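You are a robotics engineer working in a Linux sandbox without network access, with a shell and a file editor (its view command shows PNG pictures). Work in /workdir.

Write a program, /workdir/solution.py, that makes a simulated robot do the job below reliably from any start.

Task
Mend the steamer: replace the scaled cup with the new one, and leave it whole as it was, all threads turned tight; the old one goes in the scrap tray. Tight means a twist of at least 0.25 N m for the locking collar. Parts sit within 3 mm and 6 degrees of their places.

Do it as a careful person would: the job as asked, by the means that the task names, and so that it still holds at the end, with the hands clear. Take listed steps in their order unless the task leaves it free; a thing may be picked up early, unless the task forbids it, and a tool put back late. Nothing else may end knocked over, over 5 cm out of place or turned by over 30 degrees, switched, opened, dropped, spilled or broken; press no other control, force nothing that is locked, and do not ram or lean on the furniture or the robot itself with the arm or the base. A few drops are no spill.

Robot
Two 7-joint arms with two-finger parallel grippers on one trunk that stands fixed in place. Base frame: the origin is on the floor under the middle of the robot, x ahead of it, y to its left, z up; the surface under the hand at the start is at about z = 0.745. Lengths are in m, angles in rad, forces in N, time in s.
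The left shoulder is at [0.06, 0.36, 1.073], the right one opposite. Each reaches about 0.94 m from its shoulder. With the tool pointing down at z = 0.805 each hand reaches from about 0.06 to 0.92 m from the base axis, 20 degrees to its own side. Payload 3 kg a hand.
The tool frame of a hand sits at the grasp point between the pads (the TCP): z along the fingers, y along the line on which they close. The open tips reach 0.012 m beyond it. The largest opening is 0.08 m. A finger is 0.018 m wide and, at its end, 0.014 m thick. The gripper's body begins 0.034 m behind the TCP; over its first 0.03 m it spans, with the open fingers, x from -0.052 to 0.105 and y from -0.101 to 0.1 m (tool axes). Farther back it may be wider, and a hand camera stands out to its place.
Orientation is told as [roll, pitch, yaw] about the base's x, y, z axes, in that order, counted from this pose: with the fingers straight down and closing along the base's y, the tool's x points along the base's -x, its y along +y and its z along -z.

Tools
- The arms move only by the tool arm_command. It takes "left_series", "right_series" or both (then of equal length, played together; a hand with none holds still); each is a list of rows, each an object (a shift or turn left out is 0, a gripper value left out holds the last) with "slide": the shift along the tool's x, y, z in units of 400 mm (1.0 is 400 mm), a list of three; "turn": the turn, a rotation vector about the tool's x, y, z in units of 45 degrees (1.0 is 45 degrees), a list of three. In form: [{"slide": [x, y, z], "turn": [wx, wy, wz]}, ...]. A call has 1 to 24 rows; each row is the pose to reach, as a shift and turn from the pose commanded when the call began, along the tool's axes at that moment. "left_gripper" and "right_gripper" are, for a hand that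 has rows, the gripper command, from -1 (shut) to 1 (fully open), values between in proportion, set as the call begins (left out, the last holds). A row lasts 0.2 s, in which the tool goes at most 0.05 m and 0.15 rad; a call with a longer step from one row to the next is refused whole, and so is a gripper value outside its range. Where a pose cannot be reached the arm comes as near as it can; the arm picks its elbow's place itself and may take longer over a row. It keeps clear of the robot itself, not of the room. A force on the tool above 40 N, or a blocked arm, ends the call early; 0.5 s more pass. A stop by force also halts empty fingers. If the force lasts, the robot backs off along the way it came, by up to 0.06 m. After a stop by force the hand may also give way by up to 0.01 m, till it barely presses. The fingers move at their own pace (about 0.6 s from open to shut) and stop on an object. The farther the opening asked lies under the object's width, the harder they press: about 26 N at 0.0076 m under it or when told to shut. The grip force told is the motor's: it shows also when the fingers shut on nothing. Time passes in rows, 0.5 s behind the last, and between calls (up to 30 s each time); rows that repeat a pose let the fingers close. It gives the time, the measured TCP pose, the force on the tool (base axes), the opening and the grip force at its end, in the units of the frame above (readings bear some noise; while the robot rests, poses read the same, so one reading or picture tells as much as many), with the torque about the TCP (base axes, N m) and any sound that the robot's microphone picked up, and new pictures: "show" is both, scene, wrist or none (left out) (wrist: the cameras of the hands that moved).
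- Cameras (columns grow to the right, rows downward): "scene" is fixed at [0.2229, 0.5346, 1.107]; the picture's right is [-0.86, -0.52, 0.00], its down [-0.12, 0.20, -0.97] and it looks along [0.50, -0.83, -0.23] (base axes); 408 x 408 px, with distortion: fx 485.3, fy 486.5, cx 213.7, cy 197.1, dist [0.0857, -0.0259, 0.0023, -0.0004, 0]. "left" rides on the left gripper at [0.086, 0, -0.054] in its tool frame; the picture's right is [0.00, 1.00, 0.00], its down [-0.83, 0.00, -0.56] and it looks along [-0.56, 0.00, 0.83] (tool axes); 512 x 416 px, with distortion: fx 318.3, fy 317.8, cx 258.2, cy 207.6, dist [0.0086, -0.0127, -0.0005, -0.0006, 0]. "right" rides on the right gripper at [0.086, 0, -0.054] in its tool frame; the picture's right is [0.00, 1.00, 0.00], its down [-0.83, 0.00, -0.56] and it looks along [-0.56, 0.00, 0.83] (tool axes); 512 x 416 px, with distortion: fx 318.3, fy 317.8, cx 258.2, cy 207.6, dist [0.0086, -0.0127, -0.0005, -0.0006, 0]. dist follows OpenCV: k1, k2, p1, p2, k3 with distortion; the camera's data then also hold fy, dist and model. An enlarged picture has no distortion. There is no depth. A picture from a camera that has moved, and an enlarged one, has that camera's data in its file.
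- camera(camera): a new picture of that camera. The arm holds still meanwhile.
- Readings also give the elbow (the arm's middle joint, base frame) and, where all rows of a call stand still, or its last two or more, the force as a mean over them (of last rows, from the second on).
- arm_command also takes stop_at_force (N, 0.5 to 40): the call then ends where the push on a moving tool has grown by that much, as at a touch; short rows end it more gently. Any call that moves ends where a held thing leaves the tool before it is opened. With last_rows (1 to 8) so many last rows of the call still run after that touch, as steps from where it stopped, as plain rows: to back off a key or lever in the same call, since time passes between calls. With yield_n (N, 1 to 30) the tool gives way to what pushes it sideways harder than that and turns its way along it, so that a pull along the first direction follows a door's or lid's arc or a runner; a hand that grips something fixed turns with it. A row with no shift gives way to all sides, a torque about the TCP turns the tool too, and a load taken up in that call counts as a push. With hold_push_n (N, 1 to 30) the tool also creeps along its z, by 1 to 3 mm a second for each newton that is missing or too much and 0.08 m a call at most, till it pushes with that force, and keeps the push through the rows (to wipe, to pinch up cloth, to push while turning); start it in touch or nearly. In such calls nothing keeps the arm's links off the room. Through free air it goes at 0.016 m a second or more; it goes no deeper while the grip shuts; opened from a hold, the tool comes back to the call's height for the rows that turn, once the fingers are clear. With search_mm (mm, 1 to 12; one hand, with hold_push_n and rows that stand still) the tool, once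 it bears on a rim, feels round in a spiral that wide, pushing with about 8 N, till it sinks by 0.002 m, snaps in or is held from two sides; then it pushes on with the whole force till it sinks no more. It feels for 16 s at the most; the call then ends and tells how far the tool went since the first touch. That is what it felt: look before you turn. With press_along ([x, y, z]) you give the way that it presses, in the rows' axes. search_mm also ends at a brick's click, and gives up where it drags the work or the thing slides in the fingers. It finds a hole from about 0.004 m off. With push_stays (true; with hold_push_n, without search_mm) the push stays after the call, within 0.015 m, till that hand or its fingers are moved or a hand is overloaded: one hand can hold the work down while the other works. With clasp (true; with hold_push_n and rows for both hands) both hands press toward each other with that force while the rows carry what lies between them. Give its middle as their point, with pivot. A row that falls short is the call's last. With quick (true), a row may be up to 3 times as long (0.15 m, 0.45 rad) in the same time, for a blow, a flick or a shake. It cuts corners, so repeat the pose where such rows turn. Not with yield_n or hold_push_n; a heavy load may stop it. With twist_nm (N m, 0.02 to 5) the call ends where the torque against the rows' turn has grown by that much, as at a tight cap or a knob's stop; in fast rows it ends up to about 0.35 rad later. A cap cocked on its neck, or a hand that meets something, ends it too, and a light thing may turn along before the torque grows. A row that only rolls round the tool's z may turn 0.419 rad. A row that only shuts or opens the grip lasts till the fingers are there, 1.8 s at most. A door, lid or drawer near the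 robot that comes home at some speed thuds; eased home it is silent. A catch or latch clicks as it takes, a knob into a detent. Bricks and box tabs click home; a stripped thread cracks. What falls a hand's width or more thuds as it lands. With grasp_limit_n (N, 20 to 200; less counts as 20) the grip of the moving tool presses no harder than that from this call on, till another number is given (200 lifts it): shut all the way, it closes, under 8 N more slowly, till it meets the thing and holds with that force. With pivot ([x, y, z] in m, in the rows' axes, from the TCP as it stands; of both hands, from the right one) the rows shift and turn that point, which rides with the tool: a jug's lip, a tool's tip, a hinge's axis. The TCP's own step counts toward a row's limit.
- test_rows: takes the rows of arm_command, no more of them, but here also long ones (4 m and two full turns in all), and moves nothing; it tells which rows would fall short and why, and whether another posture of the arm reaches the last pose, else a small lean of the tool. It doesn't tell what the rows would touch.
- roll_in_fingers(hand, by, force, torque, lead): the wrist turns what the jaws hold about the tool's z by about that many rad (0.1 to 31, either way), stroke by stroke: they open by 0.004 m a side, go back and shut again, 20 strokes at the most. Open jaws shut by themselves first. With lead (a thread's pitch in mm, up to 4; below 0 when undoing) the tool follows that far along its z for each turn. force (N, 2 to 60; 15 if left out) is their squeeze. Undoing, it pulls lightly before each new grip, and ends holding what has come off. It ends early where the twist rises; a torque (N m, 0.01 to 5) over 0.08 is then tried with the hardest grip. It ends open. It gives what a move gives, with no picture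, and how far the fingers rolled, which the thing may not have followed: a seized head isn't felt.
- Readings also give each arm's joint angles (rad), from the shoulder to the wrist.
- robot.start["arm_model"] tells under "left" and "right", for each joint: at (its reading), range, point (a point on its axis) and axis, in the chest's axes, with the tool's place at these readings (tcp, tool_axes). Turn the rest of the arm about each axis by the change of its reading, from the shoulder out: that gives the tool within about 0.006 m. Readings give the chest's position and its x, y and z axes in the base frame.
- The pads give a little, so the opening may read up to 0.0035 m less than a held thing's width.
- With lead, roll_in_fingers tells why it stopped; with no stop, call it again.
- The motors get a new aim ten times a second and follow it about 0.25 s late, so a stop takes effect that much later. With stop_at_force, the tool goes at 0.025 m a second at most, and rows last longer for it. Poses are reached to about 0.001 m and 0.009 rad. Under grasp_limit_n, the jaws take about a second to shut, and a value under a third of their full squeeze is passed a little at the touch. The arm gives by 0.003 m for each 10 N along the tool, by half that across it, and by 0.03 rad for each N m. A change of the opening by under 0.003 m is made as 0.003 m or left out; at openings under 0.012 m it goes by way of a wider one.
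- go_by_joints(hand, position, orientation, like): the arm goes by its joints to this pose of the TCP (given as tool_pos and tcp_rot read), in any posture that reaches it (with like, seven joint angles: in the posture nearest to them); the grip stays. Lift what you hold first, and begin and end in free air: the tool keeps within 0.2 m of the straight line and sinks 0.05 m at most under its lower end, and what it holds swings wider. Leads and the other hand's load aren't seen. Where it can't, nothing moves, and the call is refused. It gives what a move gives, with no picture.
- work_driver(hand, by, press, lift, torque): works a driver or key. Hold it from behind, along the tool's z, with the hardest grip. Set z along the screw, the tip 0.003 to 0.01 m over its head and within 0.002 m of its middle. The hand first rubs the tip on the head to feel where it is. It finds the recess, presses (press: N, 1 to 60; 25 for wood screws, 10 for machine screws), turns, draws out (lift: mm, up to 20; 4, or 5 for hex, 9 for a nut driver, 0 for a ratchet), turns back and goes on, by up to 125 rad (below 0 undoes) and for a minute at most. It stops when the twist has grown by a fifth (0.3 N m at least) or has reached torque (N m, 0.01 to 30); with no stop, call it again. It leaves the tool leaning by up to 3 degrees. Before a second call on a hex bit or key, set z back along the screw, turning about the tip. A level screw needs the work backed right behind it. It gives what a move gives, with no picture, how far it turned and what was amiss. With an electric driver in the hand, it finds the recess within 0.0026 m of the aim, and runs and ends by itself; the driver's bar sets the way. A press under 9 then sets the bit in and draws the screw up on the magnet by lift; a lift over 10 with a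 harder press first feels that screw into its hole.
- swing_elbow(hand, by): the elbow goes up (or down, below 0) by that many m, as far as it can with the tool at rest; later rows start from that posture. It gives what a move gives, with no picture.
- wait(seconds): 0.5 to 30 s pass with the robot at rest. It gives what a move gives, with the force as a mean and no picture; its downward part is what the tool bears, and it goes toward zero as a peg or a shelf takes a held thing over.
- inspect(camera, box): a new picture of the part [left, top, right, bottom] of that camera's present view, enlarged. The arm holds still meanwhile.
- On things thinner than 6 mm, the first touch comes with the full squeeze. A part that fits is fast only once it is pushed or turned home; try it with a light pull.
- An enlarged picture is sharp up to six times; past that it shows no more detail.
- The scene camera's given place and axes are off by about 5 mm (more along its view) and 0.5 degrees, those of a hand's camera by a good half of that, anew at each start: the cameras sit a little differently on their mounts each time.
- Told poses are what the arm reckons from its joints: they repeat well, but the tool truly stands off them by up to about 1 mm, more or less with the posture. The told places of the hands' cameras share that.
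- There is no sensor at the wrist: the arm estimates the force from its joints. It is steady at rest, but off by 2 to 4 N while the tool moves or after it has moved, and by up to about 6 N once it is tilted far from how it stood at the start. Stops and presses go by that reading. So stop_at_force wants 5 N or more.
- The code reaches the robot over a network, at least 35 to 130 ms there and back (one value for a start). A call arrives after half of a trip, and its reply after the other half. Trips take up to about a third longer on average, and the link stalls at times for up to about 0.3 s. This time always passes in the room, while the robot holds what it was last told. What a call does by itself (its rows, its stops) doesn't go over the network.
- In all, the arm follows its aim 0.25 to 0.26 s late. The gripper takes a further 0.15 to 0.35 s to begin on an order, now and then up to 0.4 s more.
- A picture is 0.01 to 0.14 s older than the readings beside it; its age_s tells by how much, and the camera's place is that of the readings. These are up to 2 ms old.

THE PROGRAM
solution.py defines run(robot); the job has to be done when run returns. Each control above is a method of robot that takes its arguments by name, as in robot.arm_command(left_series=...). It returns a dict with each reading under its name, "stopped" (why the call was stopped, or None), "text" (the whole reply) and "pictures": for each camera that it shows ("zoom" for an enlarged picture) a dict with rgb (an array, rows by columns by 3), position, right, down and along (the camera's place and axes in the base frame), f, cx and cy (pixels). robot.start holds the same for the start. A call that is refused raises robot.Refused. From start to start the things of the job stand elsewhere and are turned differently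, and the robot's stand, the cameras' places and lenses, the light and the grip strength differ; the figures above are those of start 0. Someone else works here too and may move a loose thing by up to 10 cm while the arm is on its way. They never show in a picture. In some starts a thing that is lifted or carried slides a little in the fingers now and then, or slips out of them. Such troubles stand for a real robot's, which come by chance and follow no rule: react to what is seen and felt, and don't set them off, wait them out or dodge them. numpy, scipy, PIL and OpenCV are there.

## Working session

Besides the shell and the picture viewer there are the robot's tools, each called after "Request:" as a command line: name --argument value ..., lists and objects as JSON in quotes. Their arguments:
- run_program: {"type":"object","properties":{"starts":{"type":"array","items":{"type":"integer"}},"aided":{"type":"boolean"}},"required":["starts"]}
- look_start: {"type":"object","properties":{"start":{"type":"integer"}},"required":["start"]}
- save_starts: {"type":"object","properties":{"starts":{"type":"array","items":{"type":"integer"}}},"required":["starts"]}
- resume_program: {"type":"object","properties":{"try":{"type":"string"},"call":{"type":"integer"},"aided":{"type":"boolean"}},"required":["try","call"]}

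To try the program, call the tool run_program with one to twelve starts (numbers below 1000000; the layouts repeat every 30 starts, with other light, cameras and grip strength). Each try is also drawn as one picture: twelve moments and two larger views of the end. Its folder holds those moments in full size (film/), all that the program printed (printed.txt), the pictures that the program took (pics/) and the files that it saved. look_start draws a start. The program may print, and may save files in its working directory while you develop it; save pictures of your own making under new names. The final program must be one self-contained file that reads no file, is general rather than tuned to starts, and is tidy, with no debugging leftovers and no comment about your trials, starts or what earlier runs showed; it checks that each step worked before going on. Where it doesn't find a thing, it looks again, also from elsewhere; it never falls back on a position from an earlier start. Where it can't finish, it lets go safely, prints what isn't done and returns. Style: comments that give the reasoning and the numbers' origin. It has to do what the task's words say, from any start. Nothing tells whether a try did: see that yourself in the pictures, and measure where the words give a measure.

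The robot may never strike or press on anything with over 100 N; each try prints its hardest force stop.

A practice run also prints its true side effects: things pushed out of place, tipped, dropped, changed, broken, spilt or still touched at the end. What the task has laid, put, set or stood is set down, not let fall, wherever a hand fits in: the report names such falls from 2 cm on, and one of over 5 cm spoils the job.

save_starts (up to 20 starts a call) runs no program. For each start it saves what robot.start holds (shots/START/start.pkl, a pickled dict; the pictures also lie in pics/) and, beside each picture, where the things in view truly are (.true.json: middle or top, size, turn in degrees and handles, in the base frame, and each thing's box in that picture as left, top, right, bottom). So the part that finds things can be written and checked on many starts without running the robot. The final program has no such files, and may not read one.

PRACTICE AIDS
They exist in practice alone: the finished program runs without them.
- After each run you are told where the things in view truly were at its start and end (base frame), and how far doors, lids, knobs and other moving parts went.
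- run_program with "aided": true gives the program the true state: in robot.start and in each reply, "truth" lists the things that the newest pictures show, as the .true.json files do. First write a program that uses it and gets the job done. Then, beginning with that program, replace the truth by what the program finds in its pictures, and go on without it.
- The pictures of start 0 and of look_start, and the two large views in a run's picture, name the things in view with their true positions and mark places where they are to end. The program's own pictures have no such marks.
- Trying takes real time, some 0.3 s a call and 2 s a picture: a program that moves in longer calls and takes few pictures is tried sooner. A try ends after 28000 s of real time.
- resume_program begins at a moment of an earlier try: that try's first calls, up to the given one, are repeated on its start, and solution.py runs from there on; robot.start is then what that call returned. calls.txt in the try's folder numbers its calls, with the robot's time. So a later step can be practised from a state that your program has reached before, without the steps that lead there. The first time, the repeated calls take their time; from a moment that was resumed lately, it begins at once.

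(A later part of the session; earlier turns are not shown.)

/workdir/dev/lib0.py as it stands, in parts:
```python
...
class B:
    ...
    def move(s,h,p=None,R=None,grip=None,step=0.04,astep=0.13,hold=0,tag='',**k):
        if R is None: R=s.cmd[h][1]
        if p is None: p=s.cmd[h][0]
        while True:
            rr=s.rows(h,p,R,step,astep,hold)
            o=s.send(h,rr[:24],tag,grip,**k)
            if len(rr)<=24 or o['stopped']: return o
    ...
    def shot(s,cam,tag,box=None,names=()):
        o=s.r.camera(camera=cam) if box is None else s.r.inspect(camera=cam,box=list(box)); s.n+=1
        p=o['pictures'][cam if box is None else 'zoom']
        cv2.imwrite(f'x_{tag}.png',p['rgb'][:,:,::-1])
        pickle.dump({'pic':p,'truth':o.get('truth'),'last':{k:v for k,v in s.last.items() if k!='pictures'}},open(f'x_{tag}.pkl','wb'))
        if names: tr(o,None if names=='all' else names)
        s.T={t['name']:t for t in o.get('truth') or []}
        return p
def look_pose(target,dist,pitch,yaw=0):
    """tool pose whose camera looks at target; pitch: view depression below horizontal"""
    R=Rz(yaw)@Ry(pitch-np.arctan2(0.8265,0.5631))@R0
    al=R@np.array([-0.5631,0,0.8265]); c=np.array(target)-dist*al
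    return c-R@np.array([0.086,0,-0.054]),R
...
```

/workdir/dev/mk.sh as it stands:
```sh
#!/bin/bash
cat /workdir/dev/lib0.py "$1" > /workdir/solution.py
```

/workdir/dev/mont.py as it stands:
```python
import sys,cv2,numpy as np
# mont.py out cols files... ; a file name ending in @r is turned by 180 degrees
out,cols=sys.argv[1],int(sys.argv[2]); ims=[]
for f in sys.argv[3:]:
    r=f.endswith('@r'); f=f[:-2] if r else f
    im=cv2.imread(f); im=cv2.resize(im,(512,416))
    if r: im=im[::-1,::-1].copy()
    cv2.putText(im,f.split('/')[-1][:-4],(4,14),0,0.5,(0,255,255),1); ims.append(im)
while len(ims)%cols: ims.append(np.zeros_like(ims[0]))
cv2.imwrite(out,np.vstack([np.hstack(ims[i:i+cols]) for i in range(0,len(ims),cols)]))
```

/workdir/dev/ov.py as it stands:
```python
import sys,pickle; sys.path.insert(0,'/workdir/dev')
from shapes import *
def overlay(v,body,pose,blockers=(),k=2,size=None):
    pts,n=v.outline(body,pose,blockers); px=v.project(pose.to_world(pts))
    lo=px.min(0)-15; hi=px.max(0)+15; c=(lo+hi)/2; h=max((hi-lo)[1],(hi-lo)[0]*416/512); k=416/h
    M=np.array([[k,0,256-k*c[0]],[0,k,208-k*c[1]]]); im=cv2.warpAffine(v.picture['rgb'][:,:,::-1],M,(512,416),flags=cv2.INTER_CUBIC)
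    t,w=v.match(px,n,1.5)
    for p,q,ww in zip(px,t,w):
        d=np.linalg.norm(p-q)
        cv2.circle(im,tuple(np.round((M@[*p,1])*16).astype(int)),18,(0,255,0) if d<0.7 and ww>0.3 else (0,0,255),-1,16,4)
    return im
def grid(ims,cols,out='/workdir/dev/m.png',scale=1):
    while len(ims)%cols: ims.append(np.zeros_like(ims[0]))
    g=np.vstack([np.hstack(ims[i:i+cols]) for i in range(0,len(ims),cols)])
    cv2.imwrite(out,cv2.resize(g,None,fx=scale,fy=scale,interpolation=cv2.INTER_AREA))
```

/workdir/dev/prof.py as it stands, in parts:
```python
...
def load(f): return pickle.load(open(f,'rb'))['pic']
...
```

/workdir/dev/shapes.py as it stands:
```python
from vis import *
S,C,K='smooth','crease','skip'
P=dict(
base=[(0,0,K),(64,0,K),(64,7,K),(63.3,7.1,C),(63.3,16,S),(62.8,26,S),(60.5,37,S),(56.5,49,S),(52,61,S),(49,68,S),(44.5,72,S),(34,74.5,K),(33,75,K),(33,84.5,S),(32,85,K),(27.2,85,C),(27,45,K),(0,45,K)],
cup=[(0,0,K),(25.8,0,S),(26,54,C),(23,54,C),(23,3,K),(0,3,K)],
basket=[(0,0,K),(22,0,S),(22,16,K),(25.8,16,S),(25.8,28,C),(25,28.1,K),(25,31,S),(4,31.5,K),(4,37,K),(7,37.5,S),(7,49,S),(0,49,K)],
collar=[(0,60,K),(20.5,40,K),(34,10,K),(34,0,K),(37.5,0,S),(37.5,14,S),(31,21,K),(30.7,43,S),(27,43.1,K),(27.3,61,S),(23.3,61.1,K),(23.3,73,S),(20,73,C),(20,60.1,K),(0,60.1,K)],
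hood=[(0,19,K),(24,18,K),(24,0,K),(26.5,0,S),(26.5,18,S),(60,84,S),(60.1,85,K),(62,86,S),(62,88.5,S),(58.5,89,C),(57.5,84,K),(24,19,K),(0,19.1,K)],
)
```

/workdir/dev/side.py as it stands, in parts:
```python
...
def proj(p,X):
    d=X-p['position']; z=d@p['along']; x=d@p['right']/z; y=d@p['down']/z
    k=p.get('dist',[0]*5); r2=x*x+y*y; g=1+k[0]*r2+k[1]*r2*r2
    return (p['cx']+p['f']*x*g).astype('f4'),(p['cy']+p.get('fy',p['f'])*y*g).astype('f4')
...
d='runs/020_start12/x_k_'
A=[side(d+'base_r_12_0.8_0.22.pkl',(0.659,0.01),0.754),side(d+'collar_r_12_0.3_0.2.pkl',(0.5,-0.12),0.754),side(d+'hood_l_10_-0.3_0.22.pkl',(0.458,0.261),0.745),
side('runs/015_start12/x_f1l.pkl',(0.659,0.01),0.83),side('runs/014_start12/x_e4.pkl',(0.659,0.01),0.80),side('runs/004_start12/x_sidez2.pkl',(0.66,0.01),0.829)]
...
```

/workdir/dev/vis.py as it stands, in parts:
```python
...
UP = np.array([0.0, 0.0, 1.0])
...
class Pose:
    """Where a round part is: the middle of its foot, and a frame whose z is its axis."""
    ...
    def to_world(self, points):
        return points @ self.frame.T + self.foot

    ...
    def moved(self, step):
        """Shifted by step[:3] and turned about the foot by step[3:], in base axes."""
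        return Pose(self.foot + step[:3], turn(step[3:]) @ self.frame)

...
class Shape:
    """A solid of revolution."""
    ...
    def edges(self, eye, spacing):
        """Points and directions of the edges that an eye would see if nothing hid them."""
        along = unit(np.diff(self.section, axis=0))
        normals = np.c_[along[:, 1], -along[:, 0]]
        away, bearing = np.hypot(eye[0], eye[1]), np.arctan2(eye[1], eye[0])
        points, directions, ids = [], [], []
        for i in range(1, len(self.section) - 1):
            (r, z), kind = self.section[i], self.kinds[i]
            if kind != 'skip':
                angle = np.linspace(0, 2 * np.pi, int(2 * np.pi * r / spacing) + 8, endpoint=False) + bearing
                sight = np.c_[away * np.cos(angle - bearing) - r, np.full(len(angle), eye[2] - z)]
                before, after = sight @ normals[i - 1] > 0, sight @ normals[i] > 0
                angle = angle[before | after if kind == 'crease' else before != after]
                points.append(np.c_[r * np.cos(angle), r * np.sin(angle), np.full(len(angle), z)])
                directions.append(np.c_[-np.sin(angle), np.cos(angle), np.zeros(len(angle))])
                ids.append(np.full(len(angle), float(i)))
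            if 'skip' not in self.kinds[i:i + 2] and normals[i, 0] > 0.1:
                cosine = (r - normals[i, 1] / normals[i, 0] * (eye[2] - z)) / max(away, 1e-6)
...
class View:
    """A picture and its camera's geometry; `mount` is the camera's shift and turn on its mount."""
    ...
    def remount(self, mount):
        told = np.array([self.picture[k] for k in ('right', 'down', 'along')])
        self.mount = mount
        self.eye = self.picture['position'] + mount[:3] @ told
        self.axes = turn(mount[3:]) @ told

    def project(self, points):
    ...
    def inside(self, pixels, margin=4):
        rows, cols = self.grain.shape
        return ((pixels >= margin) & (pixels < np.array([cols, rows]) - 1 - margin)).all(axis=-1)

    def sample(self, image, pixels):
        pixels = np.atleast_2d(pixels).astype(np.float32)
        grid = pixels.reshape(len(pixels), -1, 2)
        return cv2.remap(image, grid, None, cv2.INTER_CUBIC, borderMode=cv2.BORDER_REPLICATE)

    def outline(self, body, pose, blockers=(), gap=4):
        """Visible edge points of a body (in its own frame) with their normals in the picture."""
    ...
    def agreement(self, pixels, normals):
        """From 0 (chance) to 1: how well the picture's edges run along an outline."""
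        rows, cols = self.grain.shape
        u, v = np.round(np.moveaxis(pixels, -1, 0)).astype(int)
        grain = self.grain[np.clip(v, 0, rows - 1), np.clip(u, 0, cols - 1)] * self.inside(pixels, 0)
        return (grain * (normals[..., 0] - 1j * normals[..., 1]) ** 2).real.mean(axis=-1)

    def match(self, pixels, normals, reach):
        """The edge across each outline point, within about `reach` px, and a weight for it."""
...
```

```bash
cd /workdir/dev; cat > ba.py <<'EOF'
from ov import *
import glob,os
from scipy.optimize import least_squares
pos=dict(base=[0.659,0.01,0.754],collar=[0.5,-0.12,0.754],basket=[0.581,-0.119,0.754],old=[0.575,-0.264,0.758],new=[0.621,0.17,0.754],hood=[0.458,0.261,0.745])
sh=dict(base='base',collar='collar',basket='basket',old='cup',new='cup',hood='hood')
V=[]
for f in sorted(glob.glob('/workdir/runs/020*/x_k*.pkl')):
    t=os.path.basename(f)[4:-4]; n,h=t.split('_')[:2]
    if t in('hood_l_10_-0.3_0.22',): continue
    V.append((t,n,h,View(pickle.load(open(f,'rb'))['pic'])))
names=list(P); keys=sorted({(n,h) for _,n,h,_ in V})
off={}; k=14+2*len(keys)
for n in names: off[n]=k; k+=2*len(P[n])
x=np.zeros(k); sig=np.ones(k)
x[0:3]=[1,2.4,1.5]; x[6:9]=[-2.1,5,1.2]
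sig[:12]=[4,4,4,6,6,6]*2; sig[12:14]=1; sig[14:14+2*len(keys)]=1.5
for n in names:
    top=max(c[1] for c in P[n])
    for i,c in enumerate(P[n]):
        sig[off[n]+2*i]=1.0; sig[off[n]+2*i+1]=0.15 if c[1] in(0,top) else 1.0 if n!='base' or i in(3,13) else 0.05
def mount(x,h): return x[:6]*1e-3 if h=='l' else x[6:12]*1e-3
def pose(x,n,h): i=14+2*keys.index((n,h)); return Pose(np.array(pos[n])+np.array([x[i],x[i+1],x[12+(h=='r')]])*1e-3)
def sec(x,n): return np.array([c[:2] for c in P[n]],float)+x[off[n]:off[n]+2*len(P[n])].reshape(-1,2)
for it,reach in enumerate([3,2,2,1.5,1.2,1,1,1]):
    shapes={n:Shape(n,[(*a,c[2]) for a,c in zip(sec(x,n),P[n])]) for n in names}
    H=np.diag(1/sig**2); g=-x/sig**2*np.r_[np.ones(k)]; res=[]
    for t,n,h,v in V:
        v.remount(mount(x,h)); po=pose(x,n,h); pts,nn=v.outline([(shapes[sh[n]],0)],po); ids=v.ids[:,1]
        tg,w=v.match(v.project(po.to_world(pts)),nn,reach)
        ang=np.arctan2(pts[:,1],pts[:,0])
        def f(x):
            v.remount(mount(x,h)); s=sec(x,sh[n])/1000; ii=np.arange(len(s))
            r=np.interp(ids,ii,s[:,0]); z=np.interp(ids,ii,s[:,1])
            return ((v.project(pose(x,n,h).to_world(np.c_[r*np.cos(ang),r*np.sin(ang),z]))-tg)*nn).sum(1)
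        r=f(x); J=np.zeros((len(r),k))
        for j in list(range(14+2*len(keys)))+list(range(off[sh[n]],off[sh[n]]+2*len(P[sh[n]]))):
            e=x.copy(); e[j]+=1e-3; J[:,j]=(f(e)-r)/1e-3
        W=w/(1+(r/(0.4*reach))**2)
        H+=J.T@(J*W[:,None]); g-=J.T@(W*r); res.append(np.median(abs(r)))
    x+=np.linalg.solve(H,g); print(it,np.round(np.mean(res),3))
np.set_printoptions(suppress=True,precision=2,linewidth=200)
print('mount',x[:6],x[6:12],'dz',x[12:14])
for n,h in keys: print(n,h,pose(x,n,h).foot*1e3)
for n in names: print(n+'=['+','.join('(%.1f,%.1f,%s)'%(*a,{'smooth':'S','crease':'C','skip':'K'}[c[2]]) for a,c in zip(sec(x,n),P[n]))+'],')
pickle.dump((x,{n:[(*a,c[2]) for a,c in zip(sec(x,n),P[n])] for n in names}),open('ba.pkl','wb'))
ims=[]
for t,n,h,v in V:
    v.remount(mount(x,h))
    if t in sys.argv[1:]: ims.append(overlay(v,[(shapes[sh[n]],0)],pose(x,n,h)))
if ims: grid(ims,3)
EOF
time python3 ba.py base_r_30_0.9_0.22 base_r_60_0.4_0.22 base_l_75_-0.4_0.25 basket_r_35_1.3_0.17 basket_r_60_2.2_0.17 collar_r_35_0.5_0.2 collar_r_55_1.4_0.18 new_l_55_0.8_0.17 hood_l_45_-1.0_0.22
```

```text
0 1.115
1 0.477
2 0.392
3 0.339
4 0.311
5 0.302
6 0.298
7 0.296
mount [ 1.07 -0.46  3.3  13.46  0.27 -1.19] [-2.41  4.96  2.2   0.98 -0.41 -6.34] dz [-0.97 -0.61]
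base l [658.98   9.5  753.03]
base r [659.12   9.6  753.39]
basket r [ 581.26 -118.76  753.39]
collar r [ 499.92 -120.43  753.39]
hood l [458.47 260.93 744.03]
new l [620.99 169.96 753.03]
old r [ 575.73 -264.16  757.39]
base=[(0.0,0.0,K),(64.0,0.0,K),(64.0,7.0,K),(63.2,12.4,C),(63.8,16.0,S),(63.0,26.0,S),(62.3,37.0,S),(58.4,49.0,S),(52.1,61.0,S),(48.7,68.0,S),(46.2,72.0,S),(34.0,74.5,K),(33.0,75.0,K),(32.3,85.9,S),(32.0,85.0,K),(26.4,84.4,C),(27.0,45.0,K),(0.0,45.0,K)],
cup=[(0.0,0.0,K),(25.8,0.1,S),(26.0,54.1,C),(23.0,54.1,C),(23.0,3.0,K),(0.0,3.0,K)],
basket=[(0.0,0.0,K),(21.5,0.0,S),(22.0,16.0,K),(26.1,16.6,S),(24.2,28.1,C),(25.0,28.1,K),(24.6,31.9,S),(4.0,31.5,K),(4.0,37.0,K),(6.9,37.5,S),(6.6,49.0,S),(0.0,49.0,K)],
collar=[(0.0,60.0,K),(20.5,40.0,K),(34.0,10.0,K),(34.0,0.0,K),(37.4,0.1,S),(37.6,14.2,S),(31.0,21.0,K),(30.6,43.6,S),(27.0,43.1,K),(27.4,60.6,S),(23.3,61.1,K),(22.8,73.0,S),(18.9,73.4,C),(20.0,60.1,K),(0.0,60.1,K)],
hood=[(0.0,19.0,K),(24.0,18.0,K),(24.0,0.0,K),(25.7,0.0,S),(26.0,18.1,S),(60.3,83.8,S),(60.1,85.0,K),(63.0,87.5,S),(61.5,90.2,S),(58.2,88.5,C),(57.5,84.0,K),(24.0,19.0,K),(0.0,19.1,K)],
real	0m4.364s
user	0m6.830s
sys	0m0.491s
```

View /workdir/dev/m.png

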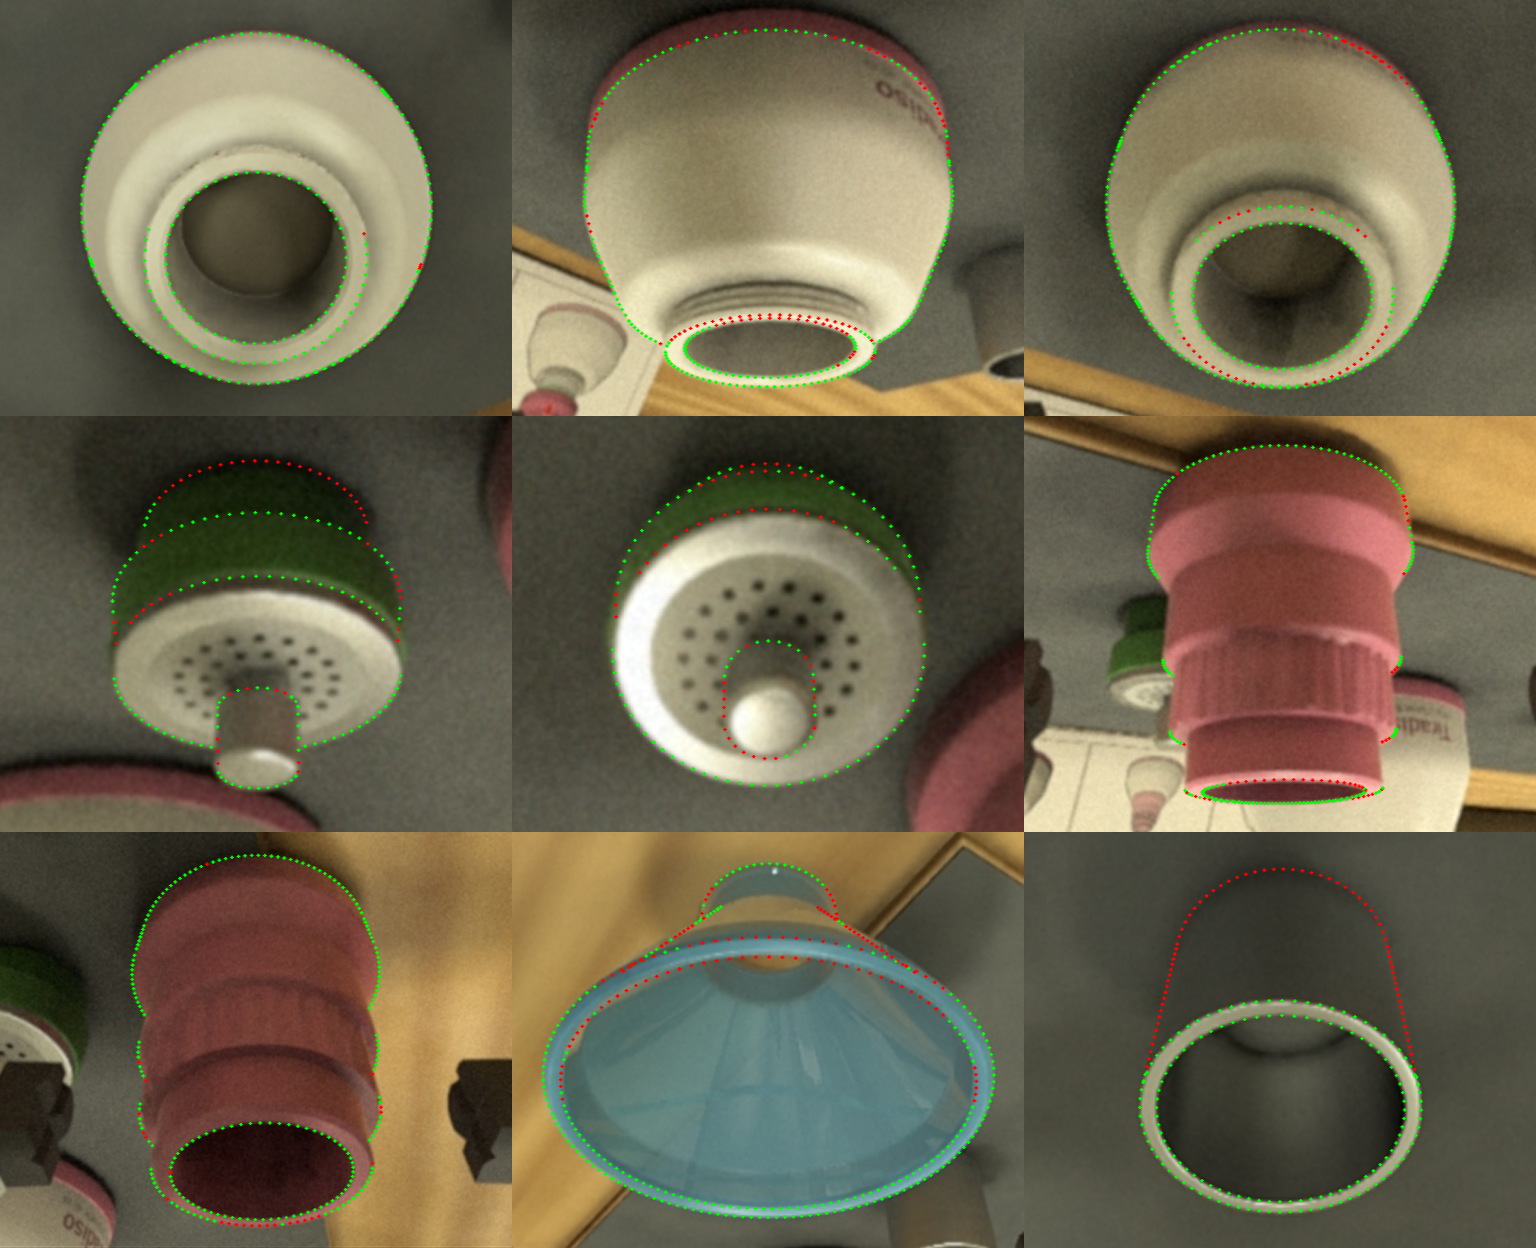

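```bash
cd /workdir/dev; python3 - <<'EOF'
s=open('vis.py').read()
s=s.replace("""            if kind != 'skip':
""","""            if kind != 'skip' and along[i] @ normals[i - 1] < 0:
""")
open('vis.py','w').write(s)
s=open('ba.py').read()
s=s.replace("i in(3,13)","c[2]==C").replace("x[0:3]=[1,2.4,1.5]; x[6:9]=[-2.1,5,1.2]","x[:14]=[1.07,-0.46,3.3,13.46,0.27,-1.19,-2.41,4.96,2.2,0.98,-0.41,-6.34,-0.9,-0.6]").replace("[3,2,2,1.5,1.2,1,1,1]","[2,2,2,1.5,1.2,1,1,1,1,1]")
s=s.replace("        sig[off[n]+2*i]=1.0;","        sig[off[n]+2*i]=1.0 if n!='hood' else 0.4;").replace("else 1.0 if n!='base' or","else 0.4 if n=='hood' else 1.0 if n!='base' or")
open('ba.py','w').write(s)
EOF
cat > shapes.py <<'EOF'
from vis import *
S,C,K='smooth','crease','skip'
P=dict(
base=[(0,0,K),(64,0,K),(64,11,K),(64,12,C),(63.6,22,S),(63,31,S),(62.3,37,S),(58.4,48,S),(52.5,61,S),(48.7,68.5,S),(46,72,S),(34,74.5,K),(32.5,75,K),(32.3,85,S),(26.5,85,C),(26.5,45,K),(0,45,K)],
cup=[(0,0,K),(25.9,0,S),(26,54,C),(23,54,C),(23,3,K),(0,3,K)],
basket=[(0,0,K),(21.7,0,S),(22,16,S),(26,16,S),(26,28,S),(25,28.1,K),(24.8,31.5,C),(4,31.5,K),(4,37,K),(6.8,37.5,S),(6.8,49,S),(0,49,K)],
collar=[(0,0,K),(37.5,0,S),(37.5,14,S),(30.8,21,S),(30.7,43.5,S),(27.2,43.6,S),(27.3,61,S),(23,61.1,S),(23,73,S),(19,73,C),(19,30,K),(0,30,K)],
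hood=[(0,0,K),(25.8,0,S),(26,18,S),(60,84.5,S),(62,85.5,S),(62.6,87.2,S),(61.8,88.8,S),(60.2,89.3,S),(58.6,88.6,S),(58,87,S),(58,85,K),(24,19,K),(0,19,K)],
)
EOF
python3 ba.py base_r_30_0.9_0.22 base_r_60_0.4_0.22 base_l_35_-0.5_0.22 basket_r_35_1.3_0.17 basket_r_60_2.2_0.17 collar_r_35_0.5_0.2 collar_r_55_1.4_0.18 hood_l_25_0.5_0.22 hood_l_45_-1.0_0.22 | tail -15
```

```text
8 0.291
9 0.29
mount [ 1.08 -0.05  3.48 11.47  0.33 -1.26] [-2.38  5.22  2.38 -0.34 -0.25 -6.01] dz [-0.73 -0.44]
base l [658.95   9.51 753.27]
base r [659.14   9.58 753.56]
basket r [ 581.3  -118.76  753.56]
collar r [ 499.94 -120.42  753.56]
hood l [458.45 260.9  744.27]
new l [620.98 169.97 753.27]
old r [ 575.73 -264.16  757.56]
base=[(0.0,0.0,K),(64.0,0.0,K),(64.0,11.0,K),(63.8,12.8,C),(63.3,22.0,S),(62.6,31.0,S),(62.2,37.0,S),(58.7,48.0,S),(51.9,61.0,S),(48.3,68.5,S),(45.9,72.0,S),(34.0,74.5,K),(32.5,75.0,K),(32.3,85.5,S),(26.4,84.2,C),(26.5,45.0,K),(0.0,45.0,K)],
cup=[(0.0,0.0,K),(25.8,0.1,S),(26.0,54.0,C),(23.0,54.0,C),(23.0,3.0,K),(0.0,3.0,K)],
basket=[(0.0,0.0,K),(21.5,0.0,S),(22.0,16.0,S),(26.1,16.5,S),(25.3,29.1,S),(25.0,28.1,K),(24.8,31.5,C),(4.0,31.5,K),(4.0,37.0,K),(6.8,37.4,S),(6.6,49.0,S),(0.0,49.0,K)],
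collar=[(0.0,0.0,K),(37.4,0.0,S),(37.6,14.2,S),(30.8,21.2,S),(30.6,43.4,S),(27.4,43.6,S),(27.5,60.2,S),(23.1,61.2,S),(22.8,72.8,S),(18.8,73.2,C),(19.0,30.0,K),(0.0,30.0,K)],
hood=[(0.0,0.0,K),(25.8,0.0,S),(26.0,18.0,S),(60.1,84.5,S),(62.2,84.8,S),(62.9,87.4,S),(61.6,89.6,S),(59.9,89.4,S),(58.8,88.5,S),(58.3,86.9,S),(58.0,85.0,K),(24.0,19.0,K),(0.0,19.0,K)],
```

View /workdir/dev/m.png

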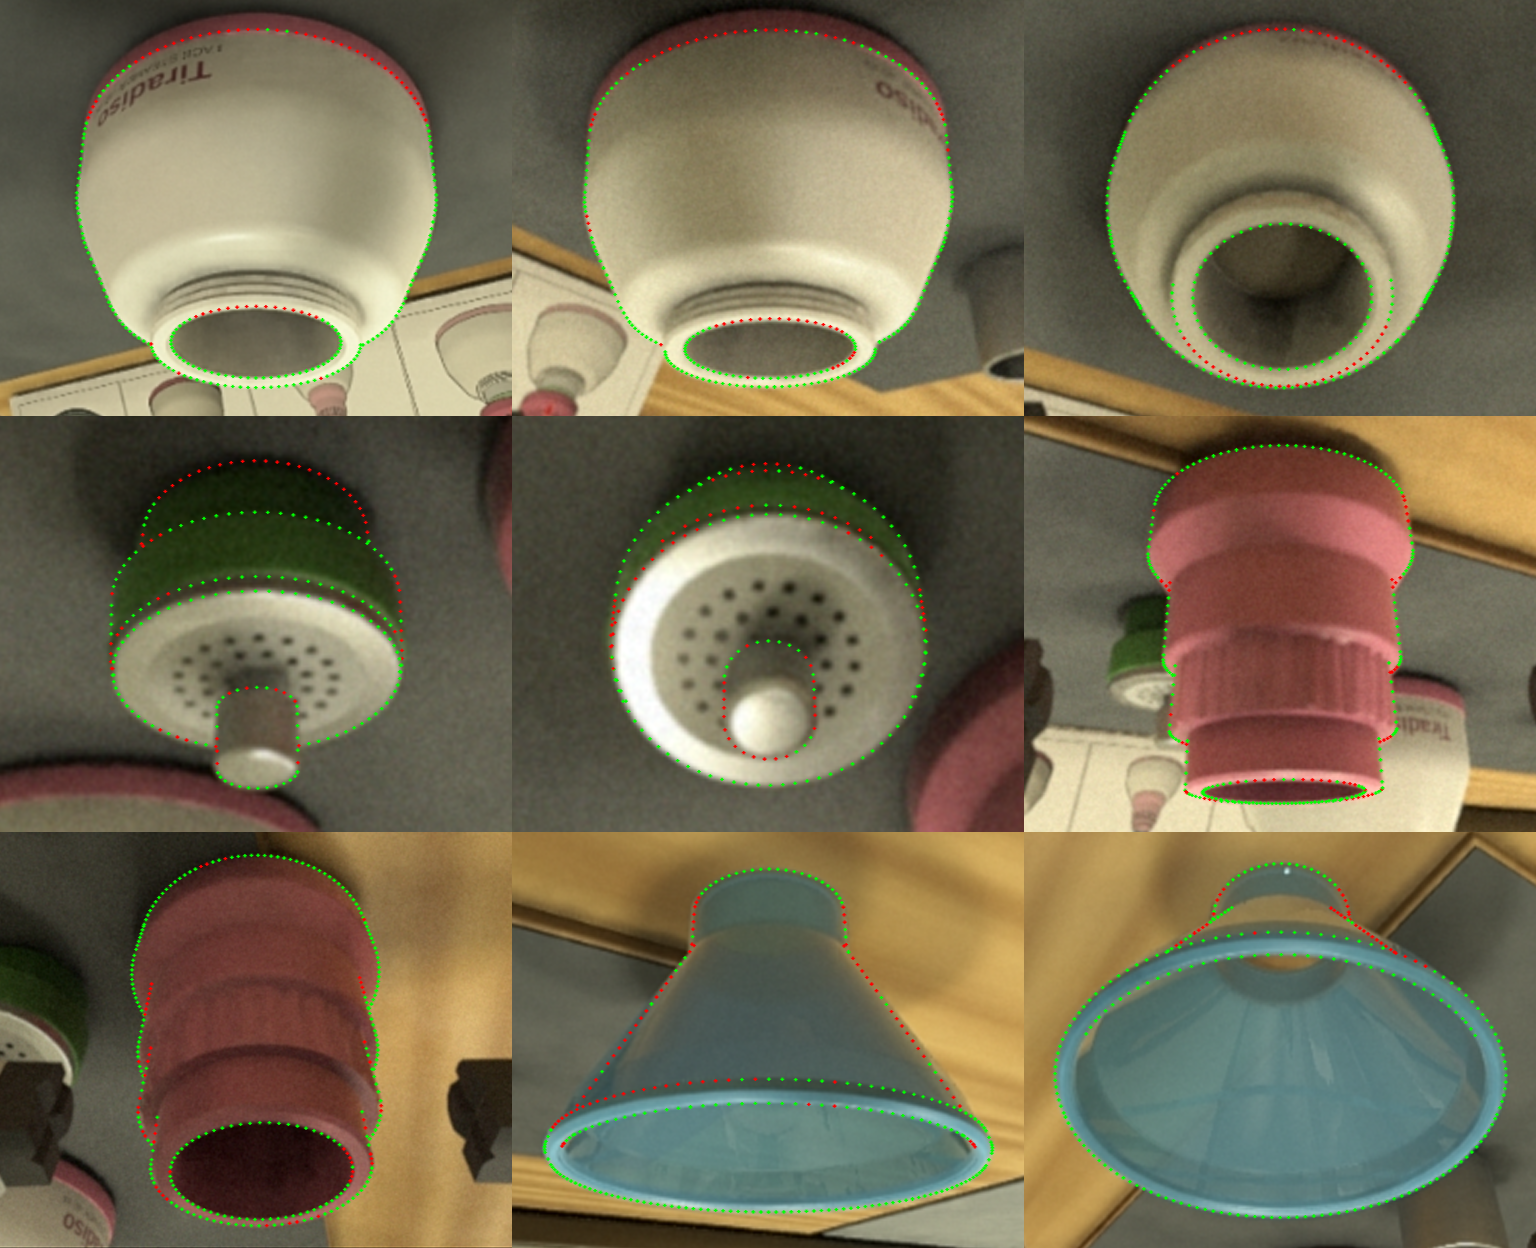

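```bash
cd /workdir; grep -n " 206\.\| 205\." runs/020*/calls.txt; cat > dev/e15.py <<'EOF'
def run(robot):
    b=B(robot)
    S=np.array([0.659,0.0097,0.754])
    p=b.shot('right','m0')
    e=S[:2]-p['position'][:2]; e/=np.linalg.norm(e); n=np.array([-e[1],e[0],0]); e=np.array([*e,0])
    for i,(X,s) in enumerate([(S+0.06*n+[0,0,0.02],45),(S-0.06*n+[0,0,0.02],45),(S-0.063*e+[0,0,0.01],45),(S+0.045*n+[0,0,0.06],55),(S+[0,0,0.045],135)]):
        u,v=proj(p,X)[0]; b.shot('right',f'm{i+1}',box=[int(u-s),int(v-s*0.8125),int(u+s),int(v+s*0.8125)])
    p,R=look_pose(S+[0,0,0.04],0.2,np.radians(62),0.4)
    b.move('right',b.cmd['right'][0]+[0,0,0.08]); b.move('right',p,R,hold=2)
    p=b.shot('right','m6'); e=S[:2]-p['position'][:2]; e/=np.linalg.norm(e); e=np.array([*e,0])
    for i,(X,s) in enumerate([(S-0.063*e+[0,0,0.02],45),(S+[0,0,0.085],75)]):
        u,v=proj(p,X)[0]; b.shot('right',f'm{i+7}',box=[int(u-s),int(v-s*0.8125),int(u+s),int(v+s*0.8125)])
EOF
dev/mk.sh dev/e15.py
```

```text
214:214 206.1 s arm_command
215:215 206.1 s camera
```

Request:
resume_program --try "020_start12" --call 214

```text
start 12: the program ran to its end; ended at 210 s after 11 calls; force stops 0; side effects: none; picture: runs/021_start12/film.png
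truly, at the start (base frame, m): new cup middle [0.635, 0.272, 0.781], turned -37.0 degrees; vent lid middle [0.66, 0.01, 0.872], turned -90.0 degrees; locking collar middle [0.66, 0.01, 0.866], turned -90.0 degrees; face hood middle [0.66, 0.01, 0.935], turned -90.0 degrees; scrap top [0.575, -0.265, 0.758], turned -90.0 degrees; scrap tray middle [0.575, -0.265, 0.765], turned -90.0 degrees; steamer base middle [0.66, 0.01, 0.796], turned -90.0 degrees; leaflet middle [0.915, -0.09, 0.878], turned -89.0 degrees; grey work board middle [0.64, -0.01, 0.749], turned -90.0 degrees
truly, at the end (base frame, m): new cup middle [0.621, 0.17, 0.781], turned -37.0 degrees; herb basket middle [0.581, -0.119, 0.768], turned -87.0 degrees; vent lid middle [0.581, -0.119, 0.789], turned -87.0 degrees; face hood middle [0.458, 0.261, 0.789], turned -90.0 degrees; scaled cup middle [0.575, -0.264, 0.785], turned -87.0 degrees; scrap top [0.575, -0.265, 0.758], turned -90.0 degrees; steamer base middle [0.659, 0.01, 0.796], turned -87.0 degrees; grey work board middle [0.64, -0.01, 0.749], turned -90.0 degrees; leaflet middle [0.915, -0.09, 0.878], turned -89.0 degrees; scrap tray middle [0.575, -0.265, 0.765], turned -90.0 degrees
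#7  t 207.4 r [0.5784 -0.0725 0.9398] [-0.002 -0.759 0.803] e [0.4 0.5 -0.2] [-1 1 -0] F [-2.1 0.3 0.4] T [0.13 -0.20 -0.05] w 0.08 0.0 
#8  t 210.0 r [0.6457 0.0043 0.9080] [0.002 0.108 0.401] e [-0.1 0.2 0.5] [2 -0 1] F [0.0 1.1 1.0] T [0.02 0.00 0.18] w 0.08 0.1
```

```bash
cd /workdir; python3 dev/mont.py dev/m.png 3 runs/021*/x_m{1,3,4,5,7,8}.png
```

```text
(no output)
```

View /workdir/dev/m.png

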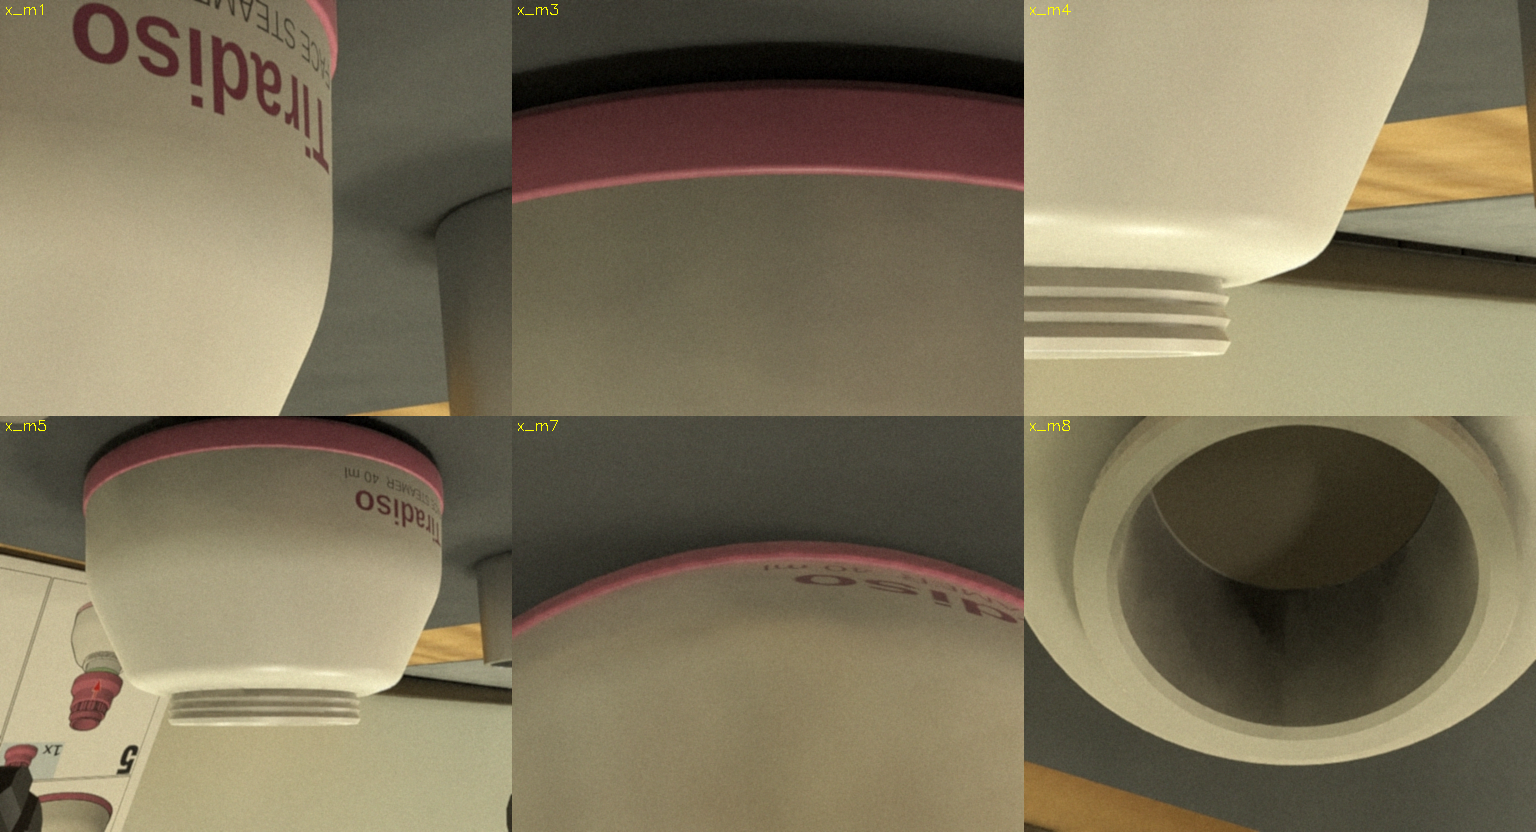

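```bash
cd /workdir/dev; cat > shapes.py <<'EOF'
from vis import *
S,C,K='smooth','crease','skip'
P=dict(
base=[(0,0,K),(60,0,K),(60,4,K),(64,4.5,S),(64,11.5,K),(63,12.5,C),(63,22,S),(62.8,32,S),(62,38,S),(58.6,48,S),(52,61,S),(48.3,68.5,S),(45.9,71.7,S),(34,74.5,K),(32.5,75,K),(32.3,85,S),(28,85,K),(26.5,83.7,C),(26.5,45,K),(0,45,K)],
cup=[(0,0,K),(25.8,0,S),(26,54,C),(23,54,C),(23,3,K),(0,3,K)],
basket=[(0,0,K),(21.5,0,S),(22,16,S),(26,16.4,S),(26,28,K),(25,28.1,K),(24.8,31.5,C),(4,31.5,K),(4,37,K),(6.8,37.5,S),(6.7,49,S),(0,49,K)],
collar=[(0,0,K),(37.4,0,S),(37.6,14.2,S),(30.8,21.2,S),(30.6,43.4,S),(27.4,43.6,S),(27.5,60.4,S),(23.1,61.1,S),(22.8,73,S),(18.8,73,C),(19,30,K),(0,30,K)],
hood=[(0,0,K),(25.8,0,S),(26,18,S),(59.5,84.5,S),(62.2,85,S),(62.9,87.4,S),(61.7,89.3,S),(59.9,89.4,S),(58.7,88.5,S),(58.3,86.9,S),(58,85,K),(24,19,K),(0,19,K)],
)
EOF
sed -i "s/if kind != 'skip' and along\[i\] @ normals\[i - 1\] < 0:/if kind == 'crease' or (kind == 'smooth' and along[i] @ normals[i - 1] < 0):/" vis.py
cat >> vis.py <<'EOF'


def solve(residuals, weights, start, sigma, scale):
    """Robust least squares for a few small corrections; `sigma` tells how large each may be."""
    x = start.copy()
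    for _ in range(3):
        now = residuals(x)
        slopes = np.stack([(residuals(x + 1e-3 * step) - now) / 1e-3 for step in np.diag(sigma)], axis=1)
        trust = weights / (1 + (now / scale) ** 2)
        normal = slopes.T @ (slopes * trust[:, None]) + np.eye(len(x))
        x = x - sigma * np.linalg.solve(normal, slopes.T @ (trust * now) + x / sigma)
    return x


def fit(view, body, pose, sigma, blockers=()):
    """Settle a nearly right pose on the picture's edges; gives the pose and its agreement."""
    step = np.zeros(6)
    for reach in (2.5, 1.5, 1.0):
        points, normals = view.outline(body, pose.moved(step), blockers)
        if len(points) < 25:
            return pose, 0.0
        place = lambda x: view.project(pose.moved(x).to_world(points))
        targets, weights = view.match(place(step), normals, reach)
        step = solve(lambda x: ((place(x) - targets) * normals).sum(axis=1), weights, step, np.array(sigma), 0.4 * reach)
    return pose.moved(step), view.agreement(place(step), normals)
EOF
cat >> ba.py <<'EOF'
for t,n,h,v in V:
    if n!='base': continue
    v.remount(mount(x,h)); po=pose(x,n,h); body=[(shapes[sh[n]],0)]
    a,s=fit(v,body,po.moved(np.array([5e-4,-5e-4,0,0,0,0])),[.003,.003,1e-6,1e-6,1e-6,1e-6])
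    b,s2=fit(v,body,po.moved(np.array([5e-4,-5e-4,0,0,0,0])),[.003,.003,.003,1e-6,1e-6,1e-6])
    bl=[(shapes['cup'],Pose(po.foot+[0,0,0.1]))]
    c,s2=fit(v,body,po.moved(np.array([5e-4,-5e-4,0,0,0,0])),[.003,.003,1e-6,1e-6,1e-6,1e-6],bl+[(shapes['cup'],Pose(po.foot+[0,0,0.045]))])
    print(t,(a.foot-po.foot)[:2]*1e3,round(s,2),(b.foot-po.foot)*1e3,(c.foot-po.foot)[:2]*1e3)
EOF
python3 ba.py | tail -31
```

```text
8 0.275
9 0.274
mount [ 1.08  0.    3.36 11.01  0.33 -0.87] [-2.39  5.2   2.36 -0.47 -0.35 -6.01] dz [-0.56 -0.34]
base l [658.99   9.49 753.44]
base r [659.17   9.6  753.66]
basket r [ 581.25 -118.75  753.66]
collar r [ 499.93 -120.42  753.66]
hood l [458.43 260.9  744.44]
new l [620.97 169.99 753.44]
old r [ 575.71 -264.17  757.66]
base=[(0.0,0.0,K),(60.0,0.0,K),(60.0,4.0,K),(64.2,4.5,S),(64.0,11.5,K),(63.7,12.6,C),(63.4,22.0,S),(62.6,32.0,S),(62.1,38.0,S),(58.6,48.0,S),(51.8,61.0,S),(48.2,68.5,S),(46.0,71.7,S),(34.0,74.5,K),(32.5,75.0,K),(32.3,85.3,S),(28.0,85.0,K),(26.4,83.8,C),(26.5,45.0,K),(0.0,45.0,K)],
cup=[(0.0,0.0,K),(25.8,0.1,S),(26.0,53.9,C),(23.0,53.8,C),(23.0,3.0,K),(0.0,3.0,K)],
basket=[(0.0,0.0,K),(21.5,0.0,S),(22.0,16.0,S),(26.2,16.4,S),(26.0,28.0,K),(25.0,28.1,K),(24.8,31.3,C),(4.0,31.5,K),(4.0,37.0,K),(6.9,37.3,S),(6.5,49.0,S),(0.0,49.0,K)],
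collar=[(0.0,0.0,K),(37.4,-0.1,S),(37.6,14.0,S),(30.8,21.7,S),(30.6,43.3,S),(27.4,43.6,S),(27.6,59.9,S),(23.2,61.2,S),(22.7,72.8,S),(18.8,73.1,C),(19.0,30.0,K),(0.0,30.0,K)],
hood=[(0.0,0.0,K),(26.0,-0.0,S),(26.0,18.0,S),(59.5,84.5,S),(62.2,84.5,S),(62.9,87.5,S),(61.5,89.6,S),(60.0,89.4,S),(58.9,88.4,S),(58.4,86.9,S),(58.0,85.0,K),(24.0,19.0,K),(0.0,19.0,K)],
base_l_14_-0.2_0.22 [-0.11 -0.09] 0.73 [ 0.06 -0.12 -0.13] [-0.11 -0.09]
base_l_35_-0.5_0.22 [ 0.43 -0.19] 0.92 [ 0.55 -0.26 -0.15] [ 0.46 -0.2 ]
base_l_60_-0.4_0.22 [ 0.13 -0.02] 0.92 [0.06 0.01 0.15] [ 0.1  -0.01]
base_l_60_-0.4_0.33 [-0.15  0.  ] 0.91 [-0.15  0.   -0.01] [-0.17  0.02]
base_l_60_-1.6_0.22 [-0.11  0.04] 0.94 [-0.11  0.02 -0.03] [-0.12  0.06]
base_l_60_0.8_0.22 [-0.03 -0.04] 0.92 [-0.09 -0.1   0.15] [-0.07 -0.07]
base_l_75_-0.4_0.25 [-0.    0.11] 0.95 [-0.09  0.14  0.3 ] [-0.06  0.14]
base_r_12_0.8_0.22 [ 0.09 -0.2 ] 0.77 [-0.02 -0.34  0.13] [ 0.09 -0.2 ]
base_r_30_0.9_0.22 [0.28 0.  ] 0.92 [ 0.29  0.02 -0.02] [0.28 0.02]
base_r_45_0.3_0.22 [-0.04 -0.1 ] 0.9 [ 0.03 -0.07 -0.1 ] [ 0.02 -0.07]
base_r_60_-0.8_0.22 [0.02 0.14] 0.91 [ 0.06  0.11 -0.12] [0.05 0.12]
base_r_60_0.4_0.22 [-0.03 -0.03] 0.91 [ 0.06  0.02 -0.17] [ 0.03 -0.  ]
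base_r_60_0.4_0.33 [-0.1   0.06] 0.91 [-0.28 -0.03  0.32] [-0.04  0.07]
base_r_60_1.6_0.22 [-0.02  0.16] 0.93 [-0.03  0.17 -0.02] [-0.01  0.14]
base_r_60_2.6_0.22 [-0.26 -0.03] 0.88 [-0.12 -0.1   0.22] [-0.2  -0.05]
base_r_75_0.4_0.25 [-0.01  0.06] 0.92 [ 0.01  0.06 -0.08] [0.04 0.09]
```

```bash
cd /workdir/dev; tail -32 vis.py | head -5; cat > shapes.py <<'EOF'
from vis import *
S, C, K = 'smooth', 'crease', 'skip'
BASE = Shape('base', [(0, 0, K), (60, 0, K), (60, 4, K), (64.2, 4.5, S), (64, 11.5, K), (63.7, 12.6, C), (63.4, 22, S),
              (62.6, 32, S), (62.1, 38, S), (58.6, 48, S), (51.8, 61, S), (48.2, 68.5, S), (46, 71.7, S),
              (34, 74.5, K), (32.5, 75, K), (32.3, 85.3, S), (28, 85, K), (26.4, 83.8, C), (26.5, 45, K), (0, 45, K)])
CUP = Shape('cup', [(0, 0, K), (25.8, 0, S), (26, 53.9, C), (23, 53.9, C), (23, 3, K), (0, 3, K)])
BASKET = Shape('basket', [(0, 0, K), (21.5, 0, S), (22, 16, S), (26.2, 16.4, S), (26, 28, K), (25, 28.1, K), (24.8, 31.3, C),
                (4, 31.5, K), (4, 37, K), (6.9, 37.3, S), (6.5, 49, S), (0, 49, K)])
COLLAR = Shape('collar', [(0, 0, K), (37.4, 0, S), (37.6, 14, S), (30.8, 21.5, S), (30.6, 43.3, S), (27.4, 43.6, S),
                (27.6, 60, S), (23.2, 61.2, S), (22.7, 73, S), (18.8, 73, C), (19, 30, K), (0, 30, K)])
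HOOD = Shape('hood', [(0, 0, K), (26, 0, S), (26, 18, S), (59.5, 84.5, S), (62.2, 84.6, S), (62.9, 87.5, S), (61.5, 89.5, S),
              (60, 89.4, S), (58.9, 88.4, S), (58.4, 86.9, S), (58, 85, K), (24, 19, K), (0, 19, K)])
EOF
cat > t1.py <<'EOF'
from ov import *
import json,glob,time
def scan(view, body, spots, z, blockers=()):
    found=[]
    for x,y in spots:
        pose=Pose([x,y,z])
        if not view.inside(view.project(pose.foot+0.03*UP)): continue
        points,normals=view.outline(body,pose,blockers,gap=8)
        if len(points)<20: continue
        n=int(0.02*view.picture['f']/np.linalg.norm(pose.foot-view.eye)/1.5)+1
        g=np.linspace(-0.02,0.02,2*n+1); D=np.stack([*np.meshgrid(g,g),np.zeros((len(g),)*2)],-1).reshape(-1,3)
        s=view.agreement(view.project(pose.to_world(points)+D[:,None]),normals)
        found.append((s.max(),pose.foot+D[s.argmax()]))
    return sorted(found,key=lambda f:-f[0])
def tone(view,pose,r,z):
    e=view.eye-pose.foot; a=np.arctan2(e[1],e[0])+np.linspace(-0.8,0.8,9)
    px=view.project(pose.to_world(np.c_[r*np.cos(a),r*np.sin(a),z+0*a]))
    L=np.median(view.sample(view.lab,px[None])[0],axis=0); return '%2.0f/%2.0f/%4.0f'%(L[0],np.hypot(L[1],L[2]),np.degrees(np.arctan2(L[2],L[1])))
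for s in range(30):
    st=pickle.load(open(f'../shots/{s}/start.pkl','rb')); T={}
    for f in glob.glob(f'../shots/{s}/pics/*.true.json'):
        d=json.load(open(f)); d=d if isinstance(d,list) else d.get('things',d)
        for t in d:
            if 'centre' in t: T[t['name']]=np.array(t['centre'])
    v=View(st['pictures']['left']); out=str(s); t0=time.time()
    for name,body,c in(('steamer base',[(BASE,0),(COLLAR,0.075),(HOOD,0.136)],(0.72,0)),('new cup',[(CUP,0)],(0.72,0.15))):
        spots=[(c[0]+i*0.04,c[1]+j*0.04) for i in range(-4,5) for j in range(-6,7)]
        F=scan(v,body,spots,0.754)
        if not F: out+=' none'; continue
        p,sc=fit(v,body,Pose(F[0][1]),[.003,.003,.003,1e-6,1e-6,1e-6])
        other=[f[0] for f in F if np.linalg.norm(f[1]-F[0][1])>0.02]
        out+=' | %s %.2f %.2f 2nd %.2f err %s'%(name[:3],F[0][0],sc,other[0] if other else 0,((p.foot-T[name])[:2]*1e3).round())
        if name[0]=='s': out+=' pink '+tone(v,p,0.031,0.105)+' blue '+tone(v,p,0.061,0.224)+' white '+tone(v,p,0.055,0.055)+' board '+tone(v,p,0.12,0)
    print(out,'%.1fs'%(time.time()-t0))
EOF
python3 t1.py
```

```text
        left, mid, right = strength[:, :-2], strength[:, 1:-1], strength[:, 2:]
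        merit = mid * (mid >= left) * (mid > right) * np.exp(-0.5 * (offsets[1:-1] / reach) ** 2)
        pick = np.arange(len(pixels)), merit.argmax(axis=1)
        left, mid, right = left[pick], mid[pick], right[pick]
        offset = offsets[1:-1][pick[1]] + 0.125 * np.clip((right - left) / np.maximum(2 * mid - left - right, 1e-6), -1, 1)
0 | ste 0.69 0.70 2nd 0.24 err [-2. -5.] pink 25/22/  32 blue 51/14/-157 white 59/18/  96 board 29/ 8/ 106 | new 0.61 0.67 2nd 0.26 err [-1. -4.] 1.3sTraceback (most recent call last):
  File "/workdir/dev/t1.py", line 32, in <module>
    out+=' | %s %.2f %.2f 2nd %.2f err %s'%(name[:3],F[0][0],sc,other[0] if other else 0,((p.foot-T[name])[:2]*1e3).round())
                                                                                                  ~^^^^^^
KeyError: 'steamer base'
```

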